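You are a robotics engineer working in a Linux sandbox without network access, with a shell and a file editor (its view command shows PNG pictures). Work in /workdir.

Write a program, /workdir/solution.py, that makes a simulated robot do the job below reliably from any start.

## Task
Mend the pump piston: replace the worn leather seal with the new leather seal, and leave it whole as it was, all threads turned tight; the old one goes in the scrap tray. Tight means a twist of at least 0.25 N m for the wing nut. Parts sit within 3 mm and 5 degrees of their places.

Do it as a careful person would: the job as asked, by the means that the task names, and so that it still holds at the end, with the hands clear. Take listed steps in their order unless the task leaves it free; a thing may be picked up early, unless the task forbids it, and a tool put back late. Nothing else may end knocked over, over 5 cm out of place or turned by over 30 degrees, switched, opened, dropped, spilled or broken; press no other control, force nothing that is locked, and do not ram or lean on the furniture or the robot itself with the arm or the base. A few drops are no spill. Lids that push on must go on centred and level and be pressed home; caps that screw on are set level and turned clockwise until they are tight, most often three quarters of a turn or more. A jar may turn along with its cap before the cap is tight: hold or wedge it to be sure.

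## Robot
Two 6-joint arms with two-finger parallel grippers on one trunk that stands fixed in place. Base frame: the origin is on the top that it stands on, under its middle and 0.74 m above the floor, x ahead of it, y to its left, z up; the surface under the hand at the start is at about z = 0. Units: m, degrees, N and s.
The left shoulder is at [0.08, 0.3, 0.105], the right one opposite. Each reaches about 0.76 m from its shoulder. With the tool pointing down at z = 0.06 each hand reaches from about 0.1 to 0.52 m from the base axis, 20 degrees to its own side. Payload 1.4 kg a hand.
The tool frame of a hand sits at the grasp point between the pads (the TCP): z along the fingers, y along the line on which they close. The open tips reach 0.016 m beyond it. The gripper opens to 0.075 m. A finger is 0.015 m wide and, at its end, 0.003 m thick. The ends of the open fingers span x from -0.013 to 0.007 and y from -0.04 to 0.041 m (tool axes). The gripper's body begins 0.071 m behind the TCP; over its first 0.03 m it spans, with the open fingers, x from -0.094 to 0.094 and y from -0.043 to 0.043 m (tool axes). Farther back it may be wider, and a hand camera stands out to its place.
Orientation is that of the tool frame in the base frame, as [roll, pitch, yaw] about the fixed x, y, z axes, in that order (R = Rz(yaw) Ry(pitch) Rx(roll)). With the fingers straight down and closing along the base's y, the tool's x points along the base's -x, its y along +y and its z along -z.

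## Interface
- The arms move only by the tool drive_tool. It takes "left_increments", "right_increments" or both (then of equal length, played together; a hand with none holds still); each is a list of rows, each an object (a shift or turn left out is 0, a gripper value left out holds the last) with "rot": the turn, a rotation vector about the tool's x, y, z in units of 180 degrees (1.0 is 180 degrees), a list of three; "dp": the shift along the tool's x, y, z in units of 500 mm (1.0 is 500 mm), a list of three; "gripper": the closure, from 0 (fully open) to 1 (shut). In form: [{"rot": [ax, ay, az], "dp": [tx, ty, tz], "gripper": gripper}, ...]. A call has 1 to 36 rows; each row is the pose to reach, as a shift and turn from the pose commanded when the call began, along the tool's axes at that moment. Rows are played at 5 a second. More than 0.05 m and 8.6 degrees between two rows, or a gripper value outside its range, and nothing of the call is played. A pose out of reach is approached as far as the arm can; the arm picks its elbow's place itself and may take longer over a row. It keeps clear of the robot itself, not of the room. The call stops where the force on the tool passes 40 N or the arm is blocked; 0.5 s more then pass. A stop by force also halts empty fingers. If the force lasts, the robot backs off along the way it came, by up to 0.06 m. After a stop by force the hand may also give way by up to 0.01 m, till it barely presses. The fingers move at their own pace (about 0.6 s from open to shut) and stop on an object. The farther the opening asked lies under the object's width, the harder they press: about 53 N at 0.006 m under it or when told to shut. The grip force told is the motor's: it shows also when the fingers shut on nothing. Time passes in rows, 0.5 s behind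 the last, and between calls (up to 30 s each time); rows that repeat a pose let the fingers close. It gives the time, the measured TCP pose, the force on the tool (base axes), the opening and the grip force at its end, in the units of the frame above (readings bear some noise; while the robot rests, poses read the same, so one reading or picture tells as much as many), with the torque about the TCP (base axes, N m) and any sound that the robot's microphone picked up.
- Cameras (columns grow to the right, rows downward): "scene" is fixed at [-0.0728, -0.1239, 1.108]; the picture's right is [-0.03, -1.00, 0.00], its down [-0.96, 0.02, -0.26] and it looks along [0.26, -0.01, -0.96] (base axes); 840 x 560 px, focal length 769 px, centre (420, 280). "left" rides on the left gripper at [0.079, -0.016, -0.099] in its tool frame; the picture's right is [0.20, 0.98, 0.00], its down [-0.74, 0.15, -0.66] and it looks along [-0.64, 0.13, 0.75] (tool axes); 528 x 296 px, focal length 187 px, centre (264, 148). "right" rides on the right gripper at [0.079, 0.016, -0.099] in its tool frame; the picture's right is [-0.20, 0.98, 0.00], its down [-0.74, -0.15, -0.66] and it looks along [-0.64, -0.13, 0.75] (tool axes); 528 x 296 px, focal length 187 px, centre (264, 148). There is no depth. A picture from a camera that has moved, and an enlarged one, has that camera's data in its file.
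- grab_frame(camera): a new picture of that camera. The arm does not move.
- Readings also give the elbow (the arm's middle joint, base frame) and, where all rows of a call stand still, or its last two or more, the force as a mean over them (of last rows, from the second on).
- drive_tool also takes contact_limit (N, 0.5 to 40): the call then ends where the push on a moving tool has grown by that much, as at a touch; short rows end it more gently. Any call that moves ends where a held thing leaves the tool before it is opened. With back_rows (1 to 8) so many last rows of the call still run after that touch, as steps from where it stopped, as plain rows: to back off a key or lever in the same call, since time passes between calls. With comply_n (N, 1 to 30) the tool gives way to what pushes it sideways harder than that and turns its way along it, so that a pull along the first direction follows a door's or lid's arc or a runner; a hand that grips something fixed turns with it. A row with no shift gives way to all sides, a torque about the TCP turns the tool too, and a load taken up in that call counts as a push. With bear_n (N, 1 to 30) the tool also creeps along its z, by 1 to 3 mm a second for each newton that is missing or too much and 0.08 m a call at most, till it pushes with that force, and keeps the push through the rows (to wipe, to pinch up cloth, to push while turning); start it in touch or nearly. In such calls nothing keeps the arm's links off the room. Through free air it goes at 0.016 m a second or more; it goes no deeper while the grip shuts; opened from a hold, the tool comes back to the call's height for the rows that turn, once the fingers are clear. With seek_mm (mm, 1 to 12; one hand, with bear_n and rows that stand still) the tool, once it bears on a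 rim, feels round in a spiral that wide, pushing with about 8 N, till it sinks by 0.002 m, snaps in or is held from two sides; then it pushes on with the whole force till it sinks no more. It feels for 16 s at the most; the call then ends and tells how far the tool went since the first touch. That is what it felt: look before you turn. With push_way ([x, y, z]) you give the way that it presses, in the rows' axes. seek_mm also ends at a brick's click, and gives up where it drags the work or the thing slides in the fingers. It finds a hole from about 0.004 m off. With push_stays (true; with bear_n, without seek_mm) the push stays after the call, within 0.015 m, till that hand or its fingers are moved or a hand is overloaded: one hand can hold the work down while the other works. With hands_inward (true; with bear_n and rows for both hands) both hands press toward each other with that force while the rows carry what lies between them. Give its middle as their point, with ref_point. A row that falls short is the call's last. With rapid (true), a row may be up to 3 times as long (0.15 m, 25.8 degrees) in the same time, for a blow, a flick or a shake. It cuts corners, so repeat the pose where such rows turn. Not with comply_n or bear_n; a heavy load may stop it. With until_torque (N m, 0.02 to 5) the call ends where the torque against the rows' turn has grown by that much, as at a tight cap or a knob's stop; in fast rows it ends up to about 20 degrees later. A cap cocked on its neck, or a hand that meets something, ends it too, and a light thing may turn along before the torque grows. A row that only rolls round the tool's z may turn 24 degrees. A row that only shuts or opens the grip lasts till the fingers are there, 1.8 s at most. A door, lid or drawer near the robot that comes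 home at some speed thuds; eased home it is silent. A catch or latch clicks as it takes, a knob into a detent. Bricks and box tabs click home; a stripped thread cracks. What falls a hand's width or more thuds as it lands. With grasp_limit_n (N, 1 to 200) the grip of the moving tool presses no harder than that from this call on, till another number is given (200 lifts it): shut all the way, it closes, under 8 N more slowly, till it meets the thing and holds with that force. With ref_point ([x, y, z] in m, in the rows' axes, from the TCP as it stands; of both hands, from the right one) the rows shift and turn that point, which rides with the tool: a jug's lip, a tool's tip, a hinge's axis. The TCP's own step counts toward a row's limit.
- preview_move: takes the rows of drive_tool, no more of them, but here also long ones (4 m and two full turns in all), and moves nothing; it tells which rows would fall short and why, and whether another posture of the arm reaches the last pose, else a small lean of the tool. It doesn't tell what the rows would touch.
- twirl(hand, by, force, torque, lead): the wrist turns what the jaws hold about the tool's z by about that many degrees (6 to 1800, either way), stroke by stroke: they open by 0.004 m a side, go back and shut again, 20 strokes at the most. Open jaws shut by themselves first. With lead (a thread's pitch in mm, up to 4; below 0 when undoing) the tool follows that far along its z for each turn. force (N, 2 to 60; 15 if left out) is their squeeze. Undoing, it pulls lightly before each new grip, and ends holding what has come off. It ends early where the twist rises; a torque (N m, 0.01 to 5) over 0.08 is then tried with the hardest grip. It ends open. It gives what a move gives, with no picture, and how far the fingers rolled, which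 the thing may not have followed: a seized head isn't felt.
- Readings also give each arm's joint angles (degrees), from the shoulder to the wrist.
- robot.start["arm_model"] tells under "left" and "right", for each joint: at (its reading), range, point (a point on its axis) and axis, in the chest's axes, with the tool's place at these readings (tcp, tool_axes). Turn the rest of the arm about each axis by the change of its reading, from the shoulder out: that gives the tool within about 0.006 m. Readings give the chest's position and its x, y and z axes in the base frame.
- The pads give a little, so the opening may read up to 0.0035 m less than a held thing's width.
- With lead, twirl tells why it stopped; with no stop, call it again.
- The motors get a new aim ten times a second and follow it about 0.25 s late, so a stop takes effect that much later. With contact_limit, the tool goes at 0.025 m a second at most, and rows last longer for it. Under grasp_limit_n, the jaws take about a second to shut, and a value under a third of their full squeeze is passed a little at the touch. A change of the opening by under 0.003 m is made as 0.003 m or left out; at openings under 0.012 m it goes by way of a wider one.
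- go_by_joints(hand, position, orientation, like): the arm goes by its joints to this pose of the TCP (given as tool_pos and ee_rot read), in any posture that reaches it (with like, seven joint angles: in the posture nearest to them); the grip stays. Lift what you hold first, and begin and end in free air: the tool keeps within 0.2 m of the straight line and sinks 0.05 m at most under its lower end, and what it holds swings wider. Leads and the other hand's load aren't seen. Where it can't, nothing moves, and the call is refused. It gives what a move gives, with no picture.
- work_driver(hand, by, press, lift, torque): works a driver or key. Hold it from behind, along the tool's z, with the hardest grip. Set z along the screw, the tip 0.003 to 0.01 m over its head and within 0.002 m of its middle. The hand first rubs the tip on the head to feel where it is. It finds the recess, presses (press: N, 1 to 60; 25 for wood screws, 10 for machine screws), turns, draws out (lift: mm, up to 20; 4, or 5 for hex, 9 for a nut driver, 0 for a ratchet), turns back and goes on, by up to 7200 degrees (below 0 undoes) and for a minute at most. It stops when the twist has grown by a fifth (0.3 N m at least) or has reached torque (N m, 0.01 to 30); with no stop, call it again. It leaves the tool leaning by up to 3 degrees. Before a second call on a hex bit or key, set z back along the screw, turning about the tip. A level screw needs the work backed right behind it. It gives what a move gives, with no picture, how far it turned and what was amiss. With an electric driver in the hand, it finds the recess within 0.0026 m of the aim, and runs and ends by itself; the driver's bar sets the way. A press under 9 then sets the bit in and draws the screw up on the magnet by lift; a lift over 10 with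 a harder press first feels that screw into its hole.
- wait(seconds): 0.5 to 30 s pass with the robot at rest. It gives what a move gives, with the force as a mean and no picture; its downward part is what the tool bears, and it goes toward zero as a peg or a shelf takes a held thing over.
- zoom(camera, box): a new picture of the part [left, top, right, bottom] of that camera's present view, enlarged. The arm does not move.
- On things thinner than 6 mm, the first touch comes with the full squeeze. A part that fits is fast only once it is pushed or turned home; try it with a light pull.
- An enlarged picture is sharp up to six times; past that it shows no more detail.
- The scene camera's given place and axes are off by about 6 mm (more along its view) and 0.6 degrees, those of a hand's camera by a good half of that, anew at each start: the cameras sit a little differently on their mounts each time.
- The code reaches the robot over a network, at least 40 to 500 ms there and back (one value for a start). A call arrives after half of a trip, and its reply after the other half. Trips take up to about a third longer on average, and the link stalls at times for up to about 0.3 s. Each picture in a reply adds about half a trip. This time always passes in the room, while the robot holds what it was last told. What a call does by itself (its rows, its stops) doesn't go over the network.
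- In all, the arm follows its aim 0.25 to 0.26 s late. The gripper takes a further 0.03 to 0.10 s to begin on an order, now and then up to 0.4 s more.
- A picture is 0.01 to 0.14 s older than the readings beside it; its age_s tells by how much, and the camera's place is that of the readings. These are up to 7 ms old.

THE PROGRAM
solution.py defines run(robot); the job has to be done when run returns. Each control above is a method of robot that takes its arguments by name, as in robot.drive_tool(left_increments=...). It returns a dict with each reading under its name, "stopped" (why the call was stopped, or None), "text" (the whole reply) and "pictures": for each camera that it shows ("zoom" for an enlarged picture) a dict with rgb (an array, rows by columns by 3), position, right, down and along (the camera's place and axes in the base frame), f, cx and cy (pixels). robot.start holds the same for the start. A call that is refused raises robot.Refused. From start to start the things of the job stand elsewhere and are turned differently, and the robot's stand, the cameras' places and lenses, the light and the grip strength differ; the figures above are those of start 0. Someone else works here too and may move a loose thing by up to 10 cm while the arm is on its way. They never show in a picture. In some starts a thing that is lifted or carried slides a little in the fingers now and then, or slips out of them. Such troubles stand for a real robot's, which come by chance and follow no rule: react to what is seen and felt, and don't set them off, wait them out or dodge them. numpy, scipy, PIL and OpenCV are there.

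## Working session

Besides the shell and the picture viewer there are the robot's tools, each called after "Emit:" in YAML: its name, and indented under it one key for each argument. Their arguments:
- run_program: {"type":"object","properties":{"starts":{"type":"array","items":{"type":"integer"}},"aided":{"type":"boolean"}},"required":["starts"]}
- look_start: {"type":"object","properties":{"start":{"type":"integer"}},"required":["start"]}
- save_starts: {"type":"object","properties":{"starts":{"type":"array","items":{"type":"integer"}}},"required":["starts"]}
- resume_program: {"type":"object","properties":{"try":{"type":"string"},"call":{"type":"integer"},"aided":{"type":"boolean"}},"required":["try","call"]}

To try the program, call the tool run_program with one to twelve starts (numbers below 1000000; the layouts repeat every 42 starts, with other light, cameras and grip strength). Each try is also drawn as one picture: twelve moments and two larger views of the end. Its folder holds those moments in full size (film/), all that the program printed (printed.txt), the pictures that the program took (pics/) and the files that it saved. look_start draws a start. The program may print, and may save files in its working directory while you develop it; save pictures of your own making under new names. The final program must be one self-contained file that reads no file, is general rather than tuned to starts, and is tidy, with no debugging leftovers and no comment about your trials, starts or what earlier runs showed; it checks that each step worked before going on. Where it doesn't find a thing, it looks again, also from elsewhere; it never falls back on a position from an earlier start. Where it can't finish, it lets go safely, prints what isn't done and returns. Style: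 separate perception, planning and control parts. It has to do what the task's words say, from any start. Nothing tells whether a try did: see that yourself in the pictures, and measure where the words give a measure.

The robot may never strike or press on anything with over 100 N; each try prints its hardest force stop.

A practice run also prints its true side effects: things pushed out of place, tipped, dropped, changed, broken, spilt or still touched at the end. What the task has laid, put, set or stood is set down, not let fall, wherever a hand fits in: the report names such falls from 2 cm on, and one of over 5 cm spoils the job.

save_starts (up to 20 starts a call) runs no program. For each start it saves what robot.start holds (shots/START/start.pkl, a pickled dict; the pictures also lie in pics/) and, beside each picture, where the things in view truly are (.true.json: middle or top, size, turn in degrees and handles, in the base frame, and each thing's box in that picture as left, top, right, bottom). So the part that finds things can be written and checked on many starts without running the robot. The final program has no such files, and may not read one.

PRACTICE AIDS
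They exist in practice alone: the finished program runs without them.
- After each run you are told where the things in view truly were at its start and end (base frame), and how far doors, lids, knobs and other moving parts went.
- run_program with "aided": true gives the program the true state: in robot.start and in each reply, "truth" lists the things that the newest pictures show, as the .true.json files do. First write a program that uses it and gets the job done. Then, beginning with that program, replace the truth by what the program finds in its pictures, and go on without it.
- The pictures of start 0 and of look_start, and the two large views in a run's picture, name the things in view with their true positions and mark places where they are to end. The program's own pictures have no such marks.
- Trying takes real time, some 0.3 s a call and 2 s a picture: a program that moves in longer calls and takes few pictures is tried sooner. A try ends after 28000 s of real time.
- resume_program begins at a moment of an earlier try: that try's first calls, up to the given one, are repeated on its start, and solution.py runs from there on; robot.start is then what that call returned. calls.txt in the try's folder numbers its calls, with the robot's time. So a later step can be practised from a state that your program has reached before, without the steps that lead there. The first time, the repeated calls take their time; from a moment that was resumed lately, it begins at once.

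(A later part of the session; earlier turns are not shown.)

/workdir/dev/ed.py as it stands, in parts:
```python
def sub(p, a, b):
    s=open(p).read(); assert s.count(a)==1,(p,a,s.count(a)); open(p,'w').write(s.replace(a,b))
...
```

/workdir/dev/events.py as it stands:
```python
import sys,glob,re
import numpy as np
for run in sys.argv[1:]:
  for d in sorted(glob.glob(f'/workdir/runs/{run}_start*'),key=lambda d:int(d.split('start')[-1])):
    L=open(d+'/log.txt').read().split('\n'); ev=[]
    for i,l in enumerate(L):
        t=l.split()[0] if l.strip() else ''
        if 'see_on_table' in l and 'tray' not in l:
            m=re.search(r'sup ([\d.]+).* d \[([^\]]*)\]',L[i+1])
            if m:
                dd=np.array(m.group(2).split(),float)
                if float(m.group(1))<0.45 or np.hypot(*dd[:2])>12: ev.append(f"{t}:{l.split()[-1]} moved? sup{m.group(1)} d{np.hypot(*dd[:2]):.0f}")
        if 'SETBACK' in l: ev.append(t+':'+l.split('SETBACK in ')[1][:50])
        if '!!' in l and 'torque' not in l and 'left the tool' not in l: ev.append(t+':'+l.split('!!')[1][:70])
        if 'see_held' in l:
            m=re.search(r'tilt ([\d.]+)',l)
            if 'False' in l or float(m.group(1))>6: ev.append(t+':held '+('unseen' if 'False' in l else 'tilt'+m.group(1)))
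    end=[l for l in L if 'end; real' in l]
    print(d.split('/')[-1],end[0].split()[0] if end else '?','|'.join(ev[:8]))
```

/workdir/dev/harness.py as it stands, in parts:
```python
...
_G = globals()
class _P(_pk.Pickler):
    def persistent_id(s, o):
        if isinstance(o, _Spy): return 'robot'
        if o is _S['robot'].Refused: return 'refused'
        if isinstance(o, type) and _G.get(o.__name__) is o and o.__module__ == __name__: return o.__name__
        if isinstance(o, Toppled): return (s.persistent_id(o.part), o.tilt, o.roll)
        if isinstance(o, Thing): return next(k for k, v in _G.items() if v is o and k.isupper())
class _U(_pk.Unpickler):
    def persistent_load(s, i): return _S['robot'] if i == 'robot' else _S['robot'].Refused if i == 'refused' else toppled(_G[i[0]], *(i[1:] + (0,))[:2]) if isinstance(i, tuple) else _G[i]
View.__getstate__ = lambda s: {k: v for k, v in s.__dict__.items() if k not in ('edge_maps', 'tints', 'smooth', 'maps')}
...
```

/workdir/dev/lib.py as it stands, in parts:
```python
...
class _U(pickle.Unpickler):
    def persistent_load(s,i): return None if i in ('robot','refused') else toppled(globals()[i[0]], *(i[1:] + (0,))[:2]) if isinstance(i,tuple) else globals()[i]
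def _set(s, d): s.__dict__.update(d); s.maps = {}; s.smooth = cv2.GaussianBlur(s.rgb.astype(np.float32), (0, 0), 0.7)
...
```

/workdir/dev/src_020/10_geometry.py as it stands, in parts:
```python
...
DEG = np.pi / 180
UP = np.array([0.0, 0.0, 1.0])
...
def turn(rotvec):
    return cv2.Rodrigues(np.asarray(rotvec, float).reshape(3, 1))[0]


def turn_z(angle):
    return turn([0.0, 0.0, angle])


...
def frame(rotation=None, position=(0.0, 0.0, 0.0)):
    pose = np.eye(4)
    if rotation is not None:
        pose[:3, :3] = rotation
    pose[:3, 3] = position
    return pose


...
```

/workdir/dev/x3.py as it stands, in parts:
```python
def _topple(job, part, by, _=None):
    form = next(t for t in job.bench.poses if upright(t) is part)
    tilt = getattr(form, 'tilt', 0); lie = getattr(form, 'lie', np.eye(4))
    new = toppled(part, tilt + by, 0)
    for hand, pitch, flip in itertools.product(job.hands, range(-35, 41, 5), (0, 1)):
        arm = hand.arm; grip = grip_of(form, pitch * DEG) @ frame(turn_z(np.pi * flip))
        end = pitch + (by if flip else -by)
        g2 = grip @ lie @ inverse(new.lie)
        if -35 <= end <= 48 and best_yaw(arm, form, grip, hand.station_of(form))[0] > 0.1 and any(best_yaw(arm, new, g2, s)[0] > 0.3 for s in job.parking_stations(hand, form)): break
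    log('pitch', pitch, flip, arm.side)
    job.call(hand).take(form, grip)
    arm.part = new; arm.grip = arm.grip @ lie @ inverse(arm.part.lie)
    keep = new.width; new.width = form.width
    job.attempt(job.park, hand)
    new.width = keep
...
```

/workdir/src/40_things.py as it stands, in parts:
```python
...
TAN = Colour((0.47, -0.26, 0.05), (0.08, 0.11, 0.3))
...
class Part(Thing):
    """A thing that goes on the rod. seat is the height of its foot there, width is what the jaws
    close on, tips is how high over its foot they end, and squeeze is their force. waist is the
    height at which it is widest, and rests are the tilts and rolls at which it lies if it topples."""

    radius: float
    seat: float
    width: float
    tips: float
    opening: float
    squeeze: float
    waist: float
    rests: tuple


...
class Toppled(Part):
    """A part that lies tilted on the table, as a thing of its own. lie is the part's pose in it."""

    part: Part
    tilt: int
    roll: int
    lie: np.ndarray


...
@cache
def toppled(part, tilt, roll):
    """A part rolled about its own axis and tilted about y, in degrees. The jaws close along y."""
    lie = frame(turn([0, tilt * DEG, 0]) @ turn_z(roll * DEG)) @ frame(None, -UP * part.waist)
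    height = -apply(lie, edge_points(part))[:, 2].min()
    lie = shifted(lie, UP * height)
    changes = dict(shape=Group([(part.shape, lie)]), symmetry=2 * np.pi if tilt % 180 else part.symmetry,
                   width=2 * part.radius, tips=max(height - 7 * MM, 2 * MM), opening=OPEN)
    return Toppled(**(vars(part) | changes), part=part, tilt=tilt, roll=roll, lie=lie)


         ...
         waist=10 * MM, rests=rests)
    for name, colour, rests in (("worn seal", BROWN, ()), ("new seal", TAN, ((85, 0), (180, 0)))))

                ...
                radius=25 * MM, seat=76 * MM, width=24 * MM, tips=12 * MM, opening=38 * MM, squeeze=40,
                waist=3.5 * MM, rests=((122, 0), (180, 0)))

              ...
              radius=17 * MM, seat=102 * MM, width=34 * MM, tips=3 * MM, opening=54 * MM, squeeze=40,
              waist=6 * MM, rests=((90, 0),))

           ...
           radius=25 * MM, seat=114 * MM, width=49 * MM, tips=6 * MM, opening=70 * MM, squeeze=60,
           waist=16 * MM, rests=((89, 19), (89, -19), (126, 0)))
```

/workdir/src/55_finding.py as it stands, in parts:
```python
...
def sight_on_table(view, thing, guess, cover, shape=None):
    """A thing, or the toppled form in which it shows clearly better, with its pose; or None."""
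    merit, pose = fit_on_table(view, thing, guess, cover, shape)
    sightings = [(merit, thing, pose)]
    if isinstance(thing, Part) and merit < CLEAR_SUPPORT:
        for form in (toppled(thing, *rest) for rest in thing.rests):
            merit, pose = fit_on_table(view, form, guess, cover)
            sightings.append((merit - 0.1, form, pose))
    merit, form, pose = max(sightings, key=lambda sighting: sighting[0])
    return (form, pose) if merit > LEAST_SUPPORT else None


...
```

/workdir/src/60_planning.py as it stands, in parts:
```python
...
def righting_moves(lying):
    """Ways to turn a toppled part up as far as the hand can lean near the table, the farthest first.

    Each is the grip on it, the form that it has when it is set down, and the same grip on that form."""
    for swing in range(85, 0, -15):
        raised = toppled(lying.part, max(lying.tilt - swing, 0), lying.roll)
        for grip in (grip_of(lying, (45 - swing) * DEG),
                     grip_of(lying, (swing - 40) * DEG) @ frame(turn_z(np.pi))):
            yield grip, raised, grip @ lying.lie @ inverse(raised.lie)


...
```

```bash
cd /workdir && cat > dev/t.py <<'EOF'
import sys; sys.path.insert(0,'dev')
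from ed import *
T = 'src/40_things.py'
def back(p, a, b): sub(p, b, a)
back(T, "height at which it is widest, and rests are the tilts, in degrees, at which it lies if it topples.", "height at which it is widest, and rests are the tilts and rolls at which it lies if it topples.")
back(T, "    tilt: int\n", "    tilt: int\n    roll: int\n")
back(T, '''def toppled(part, tilt):
    """A part tilted about its y axis. It is gripped along that axis, across its waist."""
    lie = frame(turn([0, tilt * DEG, 0])) @ frame(None, -UP * part.waist)''', '''def toppled(part, tilt, roll):
    """A part rolled about its own axis and tilted about y, in degrees. The jaws close along y."""
    lie = frame(turn([0, tilt * DEG, 0]) @ turn_z(roll * DEG)) @ frame(None, -UP * part.waist)''')
back(T, "part=part, tilt=tilt, lie=lie)", "part=part, tilt=tilt, roll=roll, lie=lie)")
back(T, '("new seal", TAN, (85, 180))', '("new seal", TAN, ((85, 0), (180, 0)))')
back(T, "rests=(122, 180)", "rests=((122, 0), (180, 0))")
back(T, "rests=(90,)", "rests=((90, 0),)")
back(T, "rests=(126,)", "rests=((89, 19), (89, -19), (126, 0))")
back('src/55_finding.py', "(toppled(thing, tilt) for tilt in thing.rests)", "(toppled(thing, *rest) for rest in thing.rests)")
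back('src/60_planning.py', "toppled(lying.part, max(lying.tilt - swing, 0))", "toppled(lying.part, max(lying.tilt - swing, 0), lying.roll)")
back('dev/harness.py', "return (s.persistent_id(o.part), o.tilt)", "return (s.persistent_id(o.part), o.tilt, o.roll)")
sub('dev/harness.py', "toppled(_G[i[0]], *(i[1:] + (0,))[:2])", "toppled(_G[i[0]], i[1])")
sub('dev/lib.py', "toppled(globals()[i[0]], *(i[1:] + (0,))[:2])", "toppled(globals()[i[0]],i[1])")
sub('dev/x3.py', "toppled(part, tilt + by, 0)", "toppled(part, tilt + by)")
EOF
python dev/t.py; ./build.sh dev/harness.py; rm -rf dev/src_030; cp -r src dev/src_030
```

```text
2300 solution.py
```

Emit:
run_program:
  starts: [35,36,37,38,39,25,42,43,47,48,49,50]

```text
start 35: the program ran to its end; ended at 1005 s after 546 calls; force stops 0; side effects: none; picture: runs/030_start35/film.png
truly, at the start (base frame, m): piston body middle [0.31, -0.18, 0.059], turned -90.0 degrees; new leather seal middle [0.312, -0.065, 0.009], turned 169.0 degrees; follower middle [0.31, -0.18, 0.089], turned -90.0 degrees; spacer middle [0.31, -0.18, 0.108], turned -90.0 degrees; wing nut middle [0.31, -0.18, 0.126], turned -90.0 degrees; worn leather seal middle [0.31, -0.18, 0.081], turned -90.0 degrees; scrap tray top [0.34, -0.45, 0.004], turned -90.0 degrees; leaflet middle [0.576, -0.244, 0.133], turned -86.0 degrees; scrap tray middle [0.34, -0.45, 0.015], turned -90.0 degrees; bench oiler middle [0.67, 0.36, 0.086], turned -60.0 degrees; tallow tin middle [0.68, 0.24, 0.023], turned -80.0 degrees
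truly, at the end (base frame, m): piston body middle [0.31, -0.18, 0.059], turned -90.0 degrees; new leather seal middle [0.31, -0.18, 0.08], turned -149.0 degrees; follower middle [0.31, -0.18, 0.089], turned -89.0 degrees; spacer middle [0.31, -0.18, 0.108], turned -89.0 degrees; wing nut middle [0.31, -0.18, 0.126], turned -52.0 degrees; worn leather seal middle [0.339, -0.449, 0.013], turned -113.0 degrees; scrap tray top [0.34, -0.45, 0.004], turned -90.0 degrees; scrap tray middle [0.34, -0.45, 0.015], turned -90.0 degrees
Done: the new seal is fitted, the wing nut is tight and the worn seal lies in the tray.

start 36: the program ran to its end; ended at 983 s after 573 calls; force stops 0; side effects: none; picture: runs/030_start36/film.png
truly, at the start (base frame, m): piston body middle [0.31, 0.07, 0.059], turned -90.0 degrees; new leather seal middle [0.22, 0.125, 0.009], turned -158.0 degrees; follower middle [0.31, 0.07, 0.089], turned -90.0 degrees; spacer middle [0.31, 0.07, 0.108], turned -90.0 degrees; wing nut middle [0.31, 0.07, 0.126], turned -90.0 degrees; worn leather seal middle [0.31, 0.07, 0.081], turned -90.0 degrees; scrap tray top [0.34, -0.2, 0.004], turned -90.0 degrees; scrap tray middle [0.34, -0.2, 0.015], turned -90.0 degrees; pump barrel middle [0.64, -0.43, 0.108], turned -90.0 degrees; leaflet middle [0.575, -0.045, 0.133], turned -84.0 degrees; tallow tin middle [0.68, 0.49, 0.023], turned -80.0 degrees; bench oiler middle [0.67, 0.61, 0.086], turned -60.0 degrees
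truly, at the end (base frame, m): piston body middle [0.31, 0.07, 0.059], turned -90.0 degrees; new leather seal middle [0.31, 0.071, 0.08], turned -169.0 degrees; follower middle [0.31, 0.07, 0.089], turned -88.0 degrees; spacer middle [0.31, 0.07, 0.108], turned -90.0 degrees; wing nut middle [0.31, 0.07, 0.126], turned -114.0 degrees; worn leather seal middle [0.332, -0.2, 0.013], turned -140.0 degrees; scrap tray top [0.34, -0.2, 0.004], turned -90.0 degrees; scrap tray middle [0.34, -0.2, 0.015], turned -90.0 degrees
Done: the new seal is fitted, the wing nut is tight and the worn seal lies in the tray.

start 37: the program ran to its end; ended at 709 s after 450 calls; force stops 0; side effects: none; picture: runs/030_start37/film.png
truly, at the start (base frame, m): piston body middle [0.31, 0.07, 0.059], turned -90.0 degrees; new leather seal middle [0.205, 0.102, 0.009], turned 134.0 degrees; follower middle [0.31, 0.07, 0.089], turned -90.0 degrees; spacer middle [0.31, 0.07, 0.108], turned -90.0 degrees; wing nut middle [0.31, 0.07, 0.126], turned -90.0 degrees; worn leather seal middle [0.31, 0.07, 0.081], turned -90.0 degrees; scrap tray top [0.34, -0.2, 0.004], turned -90.0 degrees; scrap tray middle [0.34, -0.2, 0.015], turned -90.0 degrees; pump barrel middle [0.64, -0.43, 0.108], turned -90.0 degrees; leaflet middle [0.521, -0.015, 0.133], turned -90.0 degrees; tallow tin middle [0.68, 0.49, 0.023], turned -80.0 degrees; bench oiler middle [0.67, 0.61, 0.086], turned -60.0 degrees
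truly, at the end (base frame, m): piston body middle [0.31, 0.07, 0.059], turned -90.0 degrees; new leather seal middle [0.31, 0.07, 0.08], turned 134.0 degrees; follower middle [0.31, 0.07, 0.089], turned -90.0 degrees; spacer middle [0.31, 0.07, 0.108], turned -90.0 degrees; wing nut middle [0.31, 0.07, 0.126], turned -120.0 degrees; worn leather seal middle [0.339, -0.199, 0.013], turned -127.0 degrees; scrap tray top [0.34, -0.2, 0.004], turned -90.0 degrees
Setback: the fingers missed the new seal
Done: the new seal is fitted, the wing nut is tight and the worn seal lies in the tray.

start 38: the program ran to its end; ended at 887 s after 511 calls; force stops 0; side effects: none; picture: runs/030_start38/film.png
truly, at the start (base frame, m): piston body middle [0.31, 0.07, 0.059], turned -90.0 degrees; new leather seal middle [0.319, 0.216, 0.009], turned -127.0 degrees; follower middle [0.31, 0.07, 0.089], turned -90.0 degrees; spacer middle [0.31, 0.07, 0.108], turned -90.0 degrees; wing nut middle [0.31, 0.07, 0.126], turned -90.0 degrees; worn leather seal middle [0.31, 0.07, 0.081], turned -90.0 degrees; scrap tray top [0.34, -0.2, 0.004], turned -90.0 degrees; scrap tray middle [0.34, -0.2, 0.015], turned -90.0 degrees; pump barrel middle [0.64, -0.43, 0.108], turned -90.0 degrees; leaflet middle [0.639, 0.022, 0.133], turned -91.0 degrees; bench oiler middle [0.67, 0.61, 0.086], turned -60.0 degrees
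truly, at the end (base frame, m): piston body middle [0.31, 0.07, 0.059], turned -90.0 degrees; new leather seal middle [0.31, 0.07, 0.08], turned -150.0 degrees; follower middle [0.31, 0.07, 0.089], turned -87.0 degrees; spacer middle [0.31, 0.07, 0.108], turned -90.0 degrees; wing nut middle [0.31, 0.07, 0.126], turned -120.0 degrees; worn leather seal middle [0.319, -0.197, 0.013], turned -124.0 degrees; scrap tray top [0.34, -0.2, 0.004], turned -90.0 degrees; scrap tray middle [0.34, -0.2, 0.015], turned -90.0 degrees
Setback: the follower left the fingers
Done: the new seal is fitted, the wing nut is tight and the worn seal lies in the tray.

start 39: the program ran to its end; ended at 655 s after 374 calls; force stops 0; side effects: none; picture: runs/030_start39/film.png
truly, at the start (base frame, m): piston body middle [0.31, 0.07, 0.059], turned -90.0 degrees; new leather seal middle [0.307, 0.185, 0.009], turned -163.0 degrees; follower middle [0.31, 0.07, 0.089], turned -90.0 degrees; spacer middle [0.31, 0.07, 0.108], turned -90.0 degrees; wing nut middle [0.31, 0.07, 0.126], turned -90.0 degrees; worn leather seal middle [0.31, 0.07, 0.081], turned -90.0 degrees; scrap tray top [0.34, -0.2, 0.004], turned -90.0 degrees; scrap tray middle [0.34, -0.2, 0.015], turned -90.0 degrees; leaflet middle [0.591, 0.147, 0.133], turned -110.0 degrees; pump barrel middle [0.64, -0.43, 0.108], turned -90.0 degrees; bench oiler middle [0.67, 0.61, 0.086], turned -60.0 degrees
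truly, at the end (base frame, m): piston body middle [0.31, 0.07, 0.059], turned -90.0 degrees; new leather seal middle [0.31, 0.07, 0.08], turned -119.0 degrees; follower middle [0.31, 0.07, 0.089], turned -90.0 degrees; spacer middle [0.31, 0.07, 0.108], turned -91.0 degrees; wing nut middle [0.31, 0.07, 0.126], turned -123.0 degrees; worn leather seal middle [0.335, -0.199, 0.013], turned -140.0 degrees; scrap tray top [0.34, -0.2, 0.004], turned -90.0 degrees; scrap tray middle [0.34, -0.2, 0.015], turned -90.0 degrees
Done: the new seal is fitted, the wing nut is tight and the worn seal lies in the tray.

start 25: the program ran to its end; ended at 668 s after 384 calls; force stops 0; side effects: none; picture: runs/030_start25/film.png
truly, at the start (base frame, m): piston body middle [0.31, 0.07, 0.059], turned -90.0 degrees; new leather seal middle [0.408, 0.169, 0.009], turned 175.0 degrees; follower middle [0.31, 0.07, 0.089], turned -90.0 degrees; spacer middle [0.31, 0.07, 0.108], turned -90.0 degrees; wing nut middle [0.31, 0.07, 0.126], turned -90.0 degrees; worn leather seal middle [0.31, 0.07, 0.081], turned -90.0 degrees; scrap tray top [0.34, -0.2, 0.004], turned -90.0 degrees; scrap tray middle [0.34, -0.2, 0.015], turned -90.0 degrees; leaflet middle [0.585, 0.09, 0.133], turned -88.0 degrees; pump barrel middle [0.64, -0.43, 0.108], turned -90.0 degrees; tallow tin middle [0.68, 0.49, 0.023], turned -80.0 degrees; bench oiler middle [0.67, 0.61, 0.086], turned -60.0 degrees
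truly, at the end (base frame, m): piston body middle [0.31, 0.07, 0.059], turned -90.0 degrees; new leather seal middle [0.31, 0.07, 0.08], turned 152.0 degrees; follower middle [0.31, 0.07, 0.089], turned -90.0 degrees; spacer middle [0.31, 0.07, 0.108], turned -90.0 degrees; wing nut middle [0.31, 0.07, 0.126], turned -122.0 degrees; worn leather seal middle [0.337, -0.2, 0.013], turned -112.0 degrees; scrap tray top [0.34, -0.2, 0.004], turned -90.0 degrees; scrap tray middle [0.34, -0.2, 0.015], turned -90.0 degrees
Done: the new seal is fitted, the wing nut is tight and the worn seal lies in the tray.

start 42: the program ran to its end; ended at 604 s after 362 calls; force stops 0; side effects: none; picture: runs/030_start42/film.png
truly, at the start (base frame, m): piston body middle [0.21, -0.18, 0.059], turned -90.0 degrees; new leather seal middle [0.169, -0.045, 0.009], turned 67.0 degrees; follower middle [0.21, -0.18, 0.089], turned -90.0 degrees; spacer middle [0.21, -0.18, 0.108], turned -90.0 degrees; wing nut middle [0.21, -0.18, 0.126], turned -90.0 degrees; worn leather seal middle [0.21, -0.18, 0.081], turned -90.0 degrees; scrap tray top [0.24, -0.45, 0.004], turned -90.0 degrees; leaflet middle [0.456, -0.206, 0.133], turned -103.0 degrees; bench oiler middle [0.57, 0.36, 0.086], turned -60.0 degrees; scrap tray middle [0.24, -0.45, 0.015], turned -90.0 degrees; tallow tin middle [0.58, 0.24, 0.023], turned -80.0 degrees
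truly, at the end (base frame, m): piston body middle [0.21, -0.18, 0.059], turned -90.0 degrees; new leather seal middle [0.21, -0.18, 0.08], turned 37.0 degrees; follower middle [0.21, -0.18, 0.089], turned -91.0 degrees; spacer middle [0.21, -0.18, 0.108], turned -91.0 degrees; wing nut middle [0.21, -0.18, 0.126], turned -44.0 degrees; worn leather seal middle [0.236, -0.45, 0.013], turned -133.0 degrees; scrap tray top [0.24, -0.45, 0.004], turned -90.0 degrees; scrap tray middle [0.24, -0.45, 0.015], turned -90.0 degrees
Done: the new seal is fitted, the wing nut is tight and the worn seal lies in the tray.

start 43: the program ran to its end; ended at 768 s after 456 calls; force stops 0; side effects: none; picture: runs/030_start43/film.png
truly, at the start (base frame, m): piston body middle [0.31, 0.07, 0.059], turned -90.0 degrees; new leather seal middle [0.165, 0.14, 0.009], turned 102.0 degrees; follower middle [0.31, 0.07, 0.089], turned -90.0 degrees; spacer middle [0.31, 0.07, 0.108], turned -90.0 degrees; wing nut middle [0.31, 0.07, 0.126], turned -90.0 degrees; worn leather seal middle [0.31, 0.07, 0.081], turned -90.0 degrees; scrap tray top [0.34, -0.2, 0.004], turned -90.0 degrees; scrap tray middle [0.34, -0.2, 0.015], turned -90.0 degrees; pump barrel middle [0.64, -0.43, 0.108], turned -90.0 degrees; leaflet middle [0.591, 0.078, 0.133], turned -77.0 degrees; tallow tin middle [0.68, 0.49, 0.023], turned -80.0 degrees; bench oiler middle [0.67, 0.61, 0.086], turned -60.0 degrees
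truly, at the end (base frame, m): piston body middle [0.31, 0.07, 0.059], turned -90.0 degrees; new leather seal middle [0.311, 0.07, 0.08], turned 115.0 degrees; follower middle [0.31, 0.07, 0.089], turned -89.0 degrees; spacer middle [0.31, 0.07, 0.108], turned -90.0 degrees; wing nut middle [0.31, 0.07, 0.126], turned -119.0 degrees; worn leather seal middle [0.337, -0.2, 0.013], turned -152.0 degrees; scrap tray top [0.34, -0.2, 0.004], turned -90.0 degrees; scrap tray middle [0.34, -0.2, 0.015], turned -90.0 degrees
Done: the new seal is fitted, the wing nut is tight and the worn seal lies in the tray.

start 47: the program ran to its end; ended at 755 s after 404 calls; force stops 0; side effects: none; picture: runs/030_start47/film.png
truly, at the start (base frame, m): piston body middle [0.26, 0.02, 0.059], turned -90.0 degrees; new leather seal middle [0.308, 0.239, 0.009], turned -85.0 degrees; follower middle [0.26, 0.02, 0.089], turned -90.0 degrees; spacer middle [0.26, 0.02, 0.108], turned -90.0 degrees; wing nut middle [0.26, 0.02, 0.126], turned -90.0 degrees; worn leather seal middle [0.26, 0.02, 0.081], turned -90.0 degrees; scrap tray top [0.29, -0.25, 0.004], turned -90.0 degrees; scrap tray middle [0.29, -0.25, 0.015], turned -90.0 degrees; leaflet middle [0.54, 0.12, 0.133], turned -94.0 degrees; pump barrel middle [0.59, -0.48, 0.108], turned -90.0 degrees; tallow tin middle [0.63, 0.44, 0.023], turned -80.0 degrees; bench oiler middle [0.62, 0.56, 0.086], turned -60.0 degrees
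truly, at the end (base frame, m): piston body middle [0.26, 0.02, 0.059], turned -90.0 degrees; new leather seal middle [0.26, 0.02, 0.081], turned -128.0 degrees; follower middle [0.26, 0.02, 0.089], turned -21.0 degrees; spacer middle [0.26, 0.02, 0.108], turned -93.0 degrees; wing nut middle [0.107, 0.182, 0.012], turned -51.0 degrees; worn leather seal middle [0.289, -0.249, 0.013], turned -176.0 degrees; scrap tray top [0.29, -0.25, 0.004], turned -90.0 degrees; scrap tray middle [0.29, -0.25, 0.015], turned -90.0 degrees
Setback: the wing nut left the fingers
Setback: the wing nut is nowhere to be seen
Setback: the left hand has no room for the follower
Setback: no hand can take the wing nut
Setback: no hand can take the wing nut
Setback: no hand can take the wing nut
Setback: no hand can take the wing nut
Not done: the wing nut is not on its seat; the wing nut has not been turned tight.

start 48: the program ran to its end; ended at 840 s after 497 calls; force stops 0; side effects: none; picture: runs/030_start48/film.png
truly, at the start (base frame, m): piston body middle [0.31, 0.07, 0.059], turned -90.0 degrees; new leather seal middle [0.395, 0.245, 0.009], turned 42.0 degrees; follower middle [0.31, 0.07, 0.089], turned -90.0 degrees; spacer middle [0.31, 0.07, 0.108], turned -90.0 degrees; wing nut middle [0.31, 0.07, 0.126], turned -90.0 degrees; worn leather seal middle [0.31, 0.07, 0.081], turned -90.0 degrees; scrap tray top [0.34, -0.2, 0.004], turned -90.0 degrees; scrap tray middle [0.34, -0.2, 0.015], turned -90.0 degrees; pump barrel middle [0.64, -0.43, 0.108], turned -90.0 degrees; leaflet middle [0.626, 0.04, 0.133], turned -92.0 degrees; tallow tin middle [0.68, 0.49, 0.023], turned -80.0 degrees; bench oiler middle [0.67, 0.61, 0.086],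 turned -60.0 degrees
truly, at the end (base frame, m): piston body middle [0.31, 0.07, 0.059], turned -90.0 degrees; new leather seal middle [0.31, 0.07, 0.08], turned 5.0 degrees; follower middle [0.31, 0.07, 0.089], turned -90.0 degrees; spacer middle [0.31, 0.07, 0.108], turned -90.0 degrees; wing nut middle [0.31, 0.07, 0.126], turned -119.0 degrees; worn leather seal middle [0.333, -0.198, 0.013], turned -141.0 degrees; scrap tray top [0.34, -0.2, 0.004], turned -90.0 degrees; scrap tray middle [0.34, -0.2, 0.015], turned -90.0 degrees
Done: the new seal is fitted, the wing nut is tight and the worn seal lies in the tray.

start 49: the program ran to its end; ended at 676 s after 365 calls; force stops 0; side effects: none; picture: runs/030_start49/film.png
truly, at the start (base frame, m): piston body middle [0.31, -0.03, 0.059], turned -90.0 degrees; new leather seal middle [0.344, 0.214, 0.009], turned 175.0 degrees; follower middle [0.31, -0.03, 0.089], turned -90.0 degrees; spacer middle [0.31, -0.03, 0.108], turned -90.0 degrees; wing nut middle [0.31, -0.03, 0.126], turned -90.0 degrees; worn leather seal middle [0.31, -0.03, 0.081], turned -90.0 degrees; scrap tray top [0.34, -0.3, 0.004], turned -90.0 degrees; scrap tray middle [0.34, -0.3, 0.015], turned -90.0 degrees; leaflet middle [0.601, -0.1, 0.133], turned -104.0 degrees; tallow tin middle [0.68, 0.39, 0.023], turned -80.0 degrees; pump barrel middle [0.64, -0.53, 0.108], turned -90.0 degrees; bench oiler middle [0.67, 0.51, 0.086], turned -60.0 degrees
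truly, at the end (base frame, m): piston body middle [0.31, -0.03, 0.059], turned -90.0 degrees; new leather seal middle [0.31, -0.03, 0.08], turned 138.0 degrees; follower middle [0.31, -0.03, 0.089], turned -50.0 degrees; spacer middle [0.31, -0.03, 0.108], turned -90.0 degrees; wing nut middle [0.31, -0.03, 0.126], turned -27.0 degrees; worn leather seal middle [0.335, -0.298, 0.013], turned -138.0 degrees; scrap tray top [0.34, -0.3, 0.004], turned -90.0 degrees; scrap tray middle [0.34, -0.3, 0.015], turned -90.0 degrees
Done: the new seal is fitted, the wing nut is tight and the worn seal lies in the tray.

start 50: the program ran to its end; ended at 724 s after 375 calls; force stops 0; side effects: none; picture: runs/030_start50/film.png
truly, at the start (base frame, m): piston body middle [0.31, -0.18, 0.059], turned -90.0 degrees; new leather seal middle [0.489, 0.059, 0.009], turned 88.0 degrees; follower middle [0.31, -0.18, 0.089], turned -90.0 degrees; spacer middle [0.31, -0.18, 0.108], turned -90.0 degrees; wing nut middle [0.31, -0.18, 0.126], turned -90.0 degrees; worn leather seal middle [0.31, -0.18, 0.081], turned -90.0 degrees; scrap tray top [0.34, -0.45, 0.004], turned -90.0 degrees; leaflet middle [0.606, -0.292, 0.133], turned -94.0 degrees; scrap tray middle [0.34, -0.45, 0.015], turned -90.0 degrees; bench oiler middle [0.67, 0.36, 0.086], turned -60.0 degrees; tallow tin middle [0.68, 0.24, 0.023], turned -80.0 degrees
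truly, at the end (base frame, m): piston body middle [0.31, -0.18, 0.059], turned -90.0 degrees; new leather seal middle [0.31, -0.18, 0.08], turned 79.0 degrees; follower middle [0.31, -0.18, 0.089], turned -67.0 degrees; spacer middle [0.31, -0.18, 0.108], turned -78.0 degrees; wing nut middle [0.31, -0.18, 0.126], turned -49.0 degrees; worn leather seal middle [0.341, -0.452, 0.013], turned -114.0 degrees; scrap tray top [0.34, -0.45, 0.004], turned -90.0 degrees; scrap tray middle [0.34, -0.45, 0.015], turned -90.0 degrees
Setback: the follower left the fingers
Done: the new seal is fitted, the wing nut is tight and the worn seal lies in the tray.
```

```bash
cd /workdir && python dev/events.py 030_start47 | head -30; n=$(grep -n "left the fingers" runs/030_start47/log.txt | head -1 | cut -d: -f1); sed -n "$((n-26)),$((n+30))p" runs/030_start47/log.txt | cut -c1-190
```

```text
190.6 #94        match stack pic 94 sup 0.71 seen 0.94 at [256.   34.5   0.1] d [-0.8 -0.3  0.1 -0.2  0.  -0. ]
190.6 #94        match nut pic 94 sup 0.76 seen 1.00 at [256.4  35.3 122. ] d [ 0.4  0.3  0.4 -0.1 -0.3  0.7]
190.6 #94      look foot [256.   35.    0.1] height 121.48 yaw -91.6 hand -91.3
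190.6 #94      trim True err [-0.7  0.5 -1.4]
193.4 #95      shut F[ 2. -4.  2.] Tz 0.01 gap 48.3/53
196.5 #96      glide l n9 err [ 0.7  0.  -0.7] q [-0.1  0.   0.1 -0.4 -0.1 -1.3] at [256.  35. 143.] F[-1.  2. -2.] Tz -0.12 gap 48.3/53
197.8 #97      set_gap F[ 0.  0. -1.] Tz 0.02 gap 75.0/0
201.0 #98      glide l n9 err [0.1 0.7 1.2] q [-0.1  0.  -0.3  0.3  0.   0.7] at [257.  36. 146.] F[ 2. -2.  1.] Tz 0.06 gap 75.0/0
201.0 #99        match stack pic 99 sup 0.72 seen 0.93 at [256.6  34.7  -0.2] d [-0.2 -0.1 -0.2 -0.2  0.  -0. ]
201.0 #99        match nut pic 99 sup 0.75 seen 1.00 at [256.5  35.1 121.8] d [-0.2 -0.2 -0.2 -0.2 -0.2  0.1]
201.0 #99      look foot [256.7  35.2  -0.2] height 122.28 yaw -91.4 hand -90.4
201.0 #99      trim True err [-0.6  0.5  1.4]
203.8 #100     shut F[ 1. -2.  0.] Tz 0.03 gap 48.3/54
206.9 #101     glide l n9 err [ 0.4 -0.1  1.7] q [ 0.1 -0.2 -0.1 -0.2  0.2 -1. ] at [256.  35. 147.] F[ 0. -0.  2.] Tz -0.06 gap 48.3/53
206.9 #101     lifts_off
208.4 #102       glide l n1 err [ 0.1  0.3 -0.2] q [-0.  -0.4  0.6 -0.6 -0.   0. ] at [256.  35. 155.] F[-4.  5. -3.] Tz 0.02 gap 48.3/53
210.0 #103       glide l n1 err [-0.6  0.3  1.2] q [ 0.1 -0.2 -0.   0.1  0.1  0.1] at [255.  35. 159.] F[-2.  1. -1.] Tz 0.01 gap 48.3/53
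210.0 #103       lift 0.135
211.5 #104         glide l n1 err [0.1 0.  0.2] q [-0. -0. -0.  0. -0. -0.] at [255.  35. 159.] F[-1.  0. -0.] Tz -0.02 gap 48.3/53
211.5 #104     -> True
211.5 #104   park left
211.5 #105       match nut pic 105 sup 0.80 seen 1.00 at [255.8  35.5 134.9] d [-0.2  0.1 -0.2  0.4  0.5 -0.2]
211.5 #105     see_held True grip [ 3.7  0.2 23.6] tilt 0.1 at [255.8  35.5 134.9]
211.5 #105     set_down St[137.  35.   0.]
214.8 #106         !! drive_tool  heard: thud | stopped in row 4 (left hand): the held thing left the tool; the commanded pose is now the measured one
214.8 #106       glide l n16 err [ 94.1  -1.8 110. ] q [-18.8   4.8 -30.8  29.4  11.7  89.6] at [231.  34. 174.] F[ 1.  0. -0.] Tz -0.03 gap 0.0/38
214.8 #106     SETBACK in set_down the wing nut left the fingers
214.8 #106 retreat
217.5 #108   set_gap F[ 0. -0.  0.] Tz -0.02 gap 25.1/0
219.2 #109   glide l n2 err [-0.7 -0.2  2.2] q [ 0.1 -0.2 -0.3  0.3  0.   0.6] at [228.  34. 191.] F[-2.  1. -2.] Tz 0.03 gap 25.1/0
219.2 #109 find wing nut
219.2 #109   stow
223.9 #110   glide l n16 err [ 3.  -2.4  1.8] q [-0.  -0.1 -0.3 -0.7 -0.1 -0.2] at [337. 116. 149.] F[ 3. -2.  2.] Tz -0.01 gap 74.9/0
223.9 #111   match stack pic 111 sup 0.88 seen 0.94 at [255.4  36.8  -1.3] d [-1.4  2.  -1.3  0.2  0.  -0. ]
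223.9 #111   match nut pic 111 sup 0.27 seen 1.00 at [255.   35.9 116.8] d [-0.9  0.7 -0.2  0.   0.5 -2. ]
229.2 #112   glide l n13 err [-1.  -0.3 -2.8] q [ 0.3  0.2  0.4 -0.3  0.2  0.7] at [199.  84. 132.] F[-2. -1. -1.] Tz 0.08 gap 74.9/0
229.2 #112   see_on_table wing nut
229.2 #113     match nut pic 113 sup 0.34 seen 1.00 at [253.9 -29.6 154.5] d [ 22.  -61.9   4.4   0.1   0.3   3.7]
229.2 #113     match nut@126 pic 113 sup 0.23 seen 1.00 at [239.9  38.7 148.5] d [ 7.9  6.4 -1.5  0.  -0.1  3.7]
229.2 #115     match nut pic 115 sup 0.26 seen 0.84 at [222.1 -22.3  -0. ] d [ 15.1 -14.6  -0.   -0.1   0.1   2.1]
229.2 #115     match nut@126 pic 115 sup 0.16 seen 0.87 at [222.1 -26.5   0.2] d [ 15.1 -18.8   0.2  -0.1  -0.    0.3]
229.2 #116     match nut pic 116 sup 0.17 seen 0.92 at [221.1  88.1  -0.5] d [14.2 10.8 -0.5  0.  -0.1  0.1]
229.2 #116     match nut@126 pic 116 sup 0.25 seen 0.86 at [226.6  83.6   2.2] d [19.7  6.3  2.2 -0.1  0.   0.1]
229.2 #117     match nut pic 117 sup 0.18 seen 1.00 at [204.   10.2   0.3] d [ -3.  -12.1   0.3  -0.1   0.1  -2.4]
229.2 #117     match nut@126 pic 117 sup 0.16 seen 0.99 at [196.4  22.1  -0.3] d [-10.6  -0.1  -0.3   0.1   0.2  -0.8]
229.2 #118     match nut pic 118 sup 0.16 seen 1.00 at [204.6  49.6   0.6] d [-2.3 -2.7  0.6 -0.2  0.  -0.1]
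229.2 #118     match nut@126 pic 118 sup 0.16 seen 1.00 at [195.1  54.5  -0.2] d [-11.8   2.2  -0.2   0.    0.1   4.5]
229.2 #119     match nut pic 119 sup 0.27 seen 0.32 at [260.2 -17.4  -0.3] d [28.2  0.3 -0.3  0.  -0.   1.3]
229.2 #119     match nut@126 pic 119 sup 0.31 seen 0.42 at [250.8 -21.6   0.1] d [18.8 -3.9  0.1  0.1 -0.  -3.9]
229.2 #119   search_bench wing nut
229.2 #121     match nut pic 121 sup 0.09 seen 1.00 at [ 561.  -229.6   -0.3] d [-19.   -9.6  -0.3  -0.   -0.1   1.1]
229.2 #121     match nut@126 pic 121 sup 0.09 seen 1.00 at [ 572.9 -234.7    0. ] d [ -7.1 -14.7   0.   -0.1  -0.1  -2.7]
229.2 #122     match nut pic 122 sup 0.16 seen 1.00 at [ 628.6 -253.6   -0. ] d [  3.6 -18.6  -0.   -0.   -0.1  -0.8]
229.2 #122     match nut@126 pic 122 sup 0.14 seen 1.00 at [ 620.3 -253.2    0. ] d [ -4.7 -18.2   0.    0.1  -0.   -0.8]
229.2 #123     match nut pic 123 sup 0.08 seen 1.00 at [ 637.3 -228.7   -0. ] d [ 12.3 -18.7  -0.   -0.   -0.   -2.9]
229.2 #123     match nut@126 pic 123 sup 0.07 seen 1.00 at [ 618.  -217.3    0.2] d [-7.  -7.3  0.2  0.1  0.   0.1]
229.2 #124     match nut pic 124 sup 0.10 seen 1.00 at [ 390.1 -228.8    0.3] d [-4.9  1.2  0.3 -0.   0.1 -0.2]
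```

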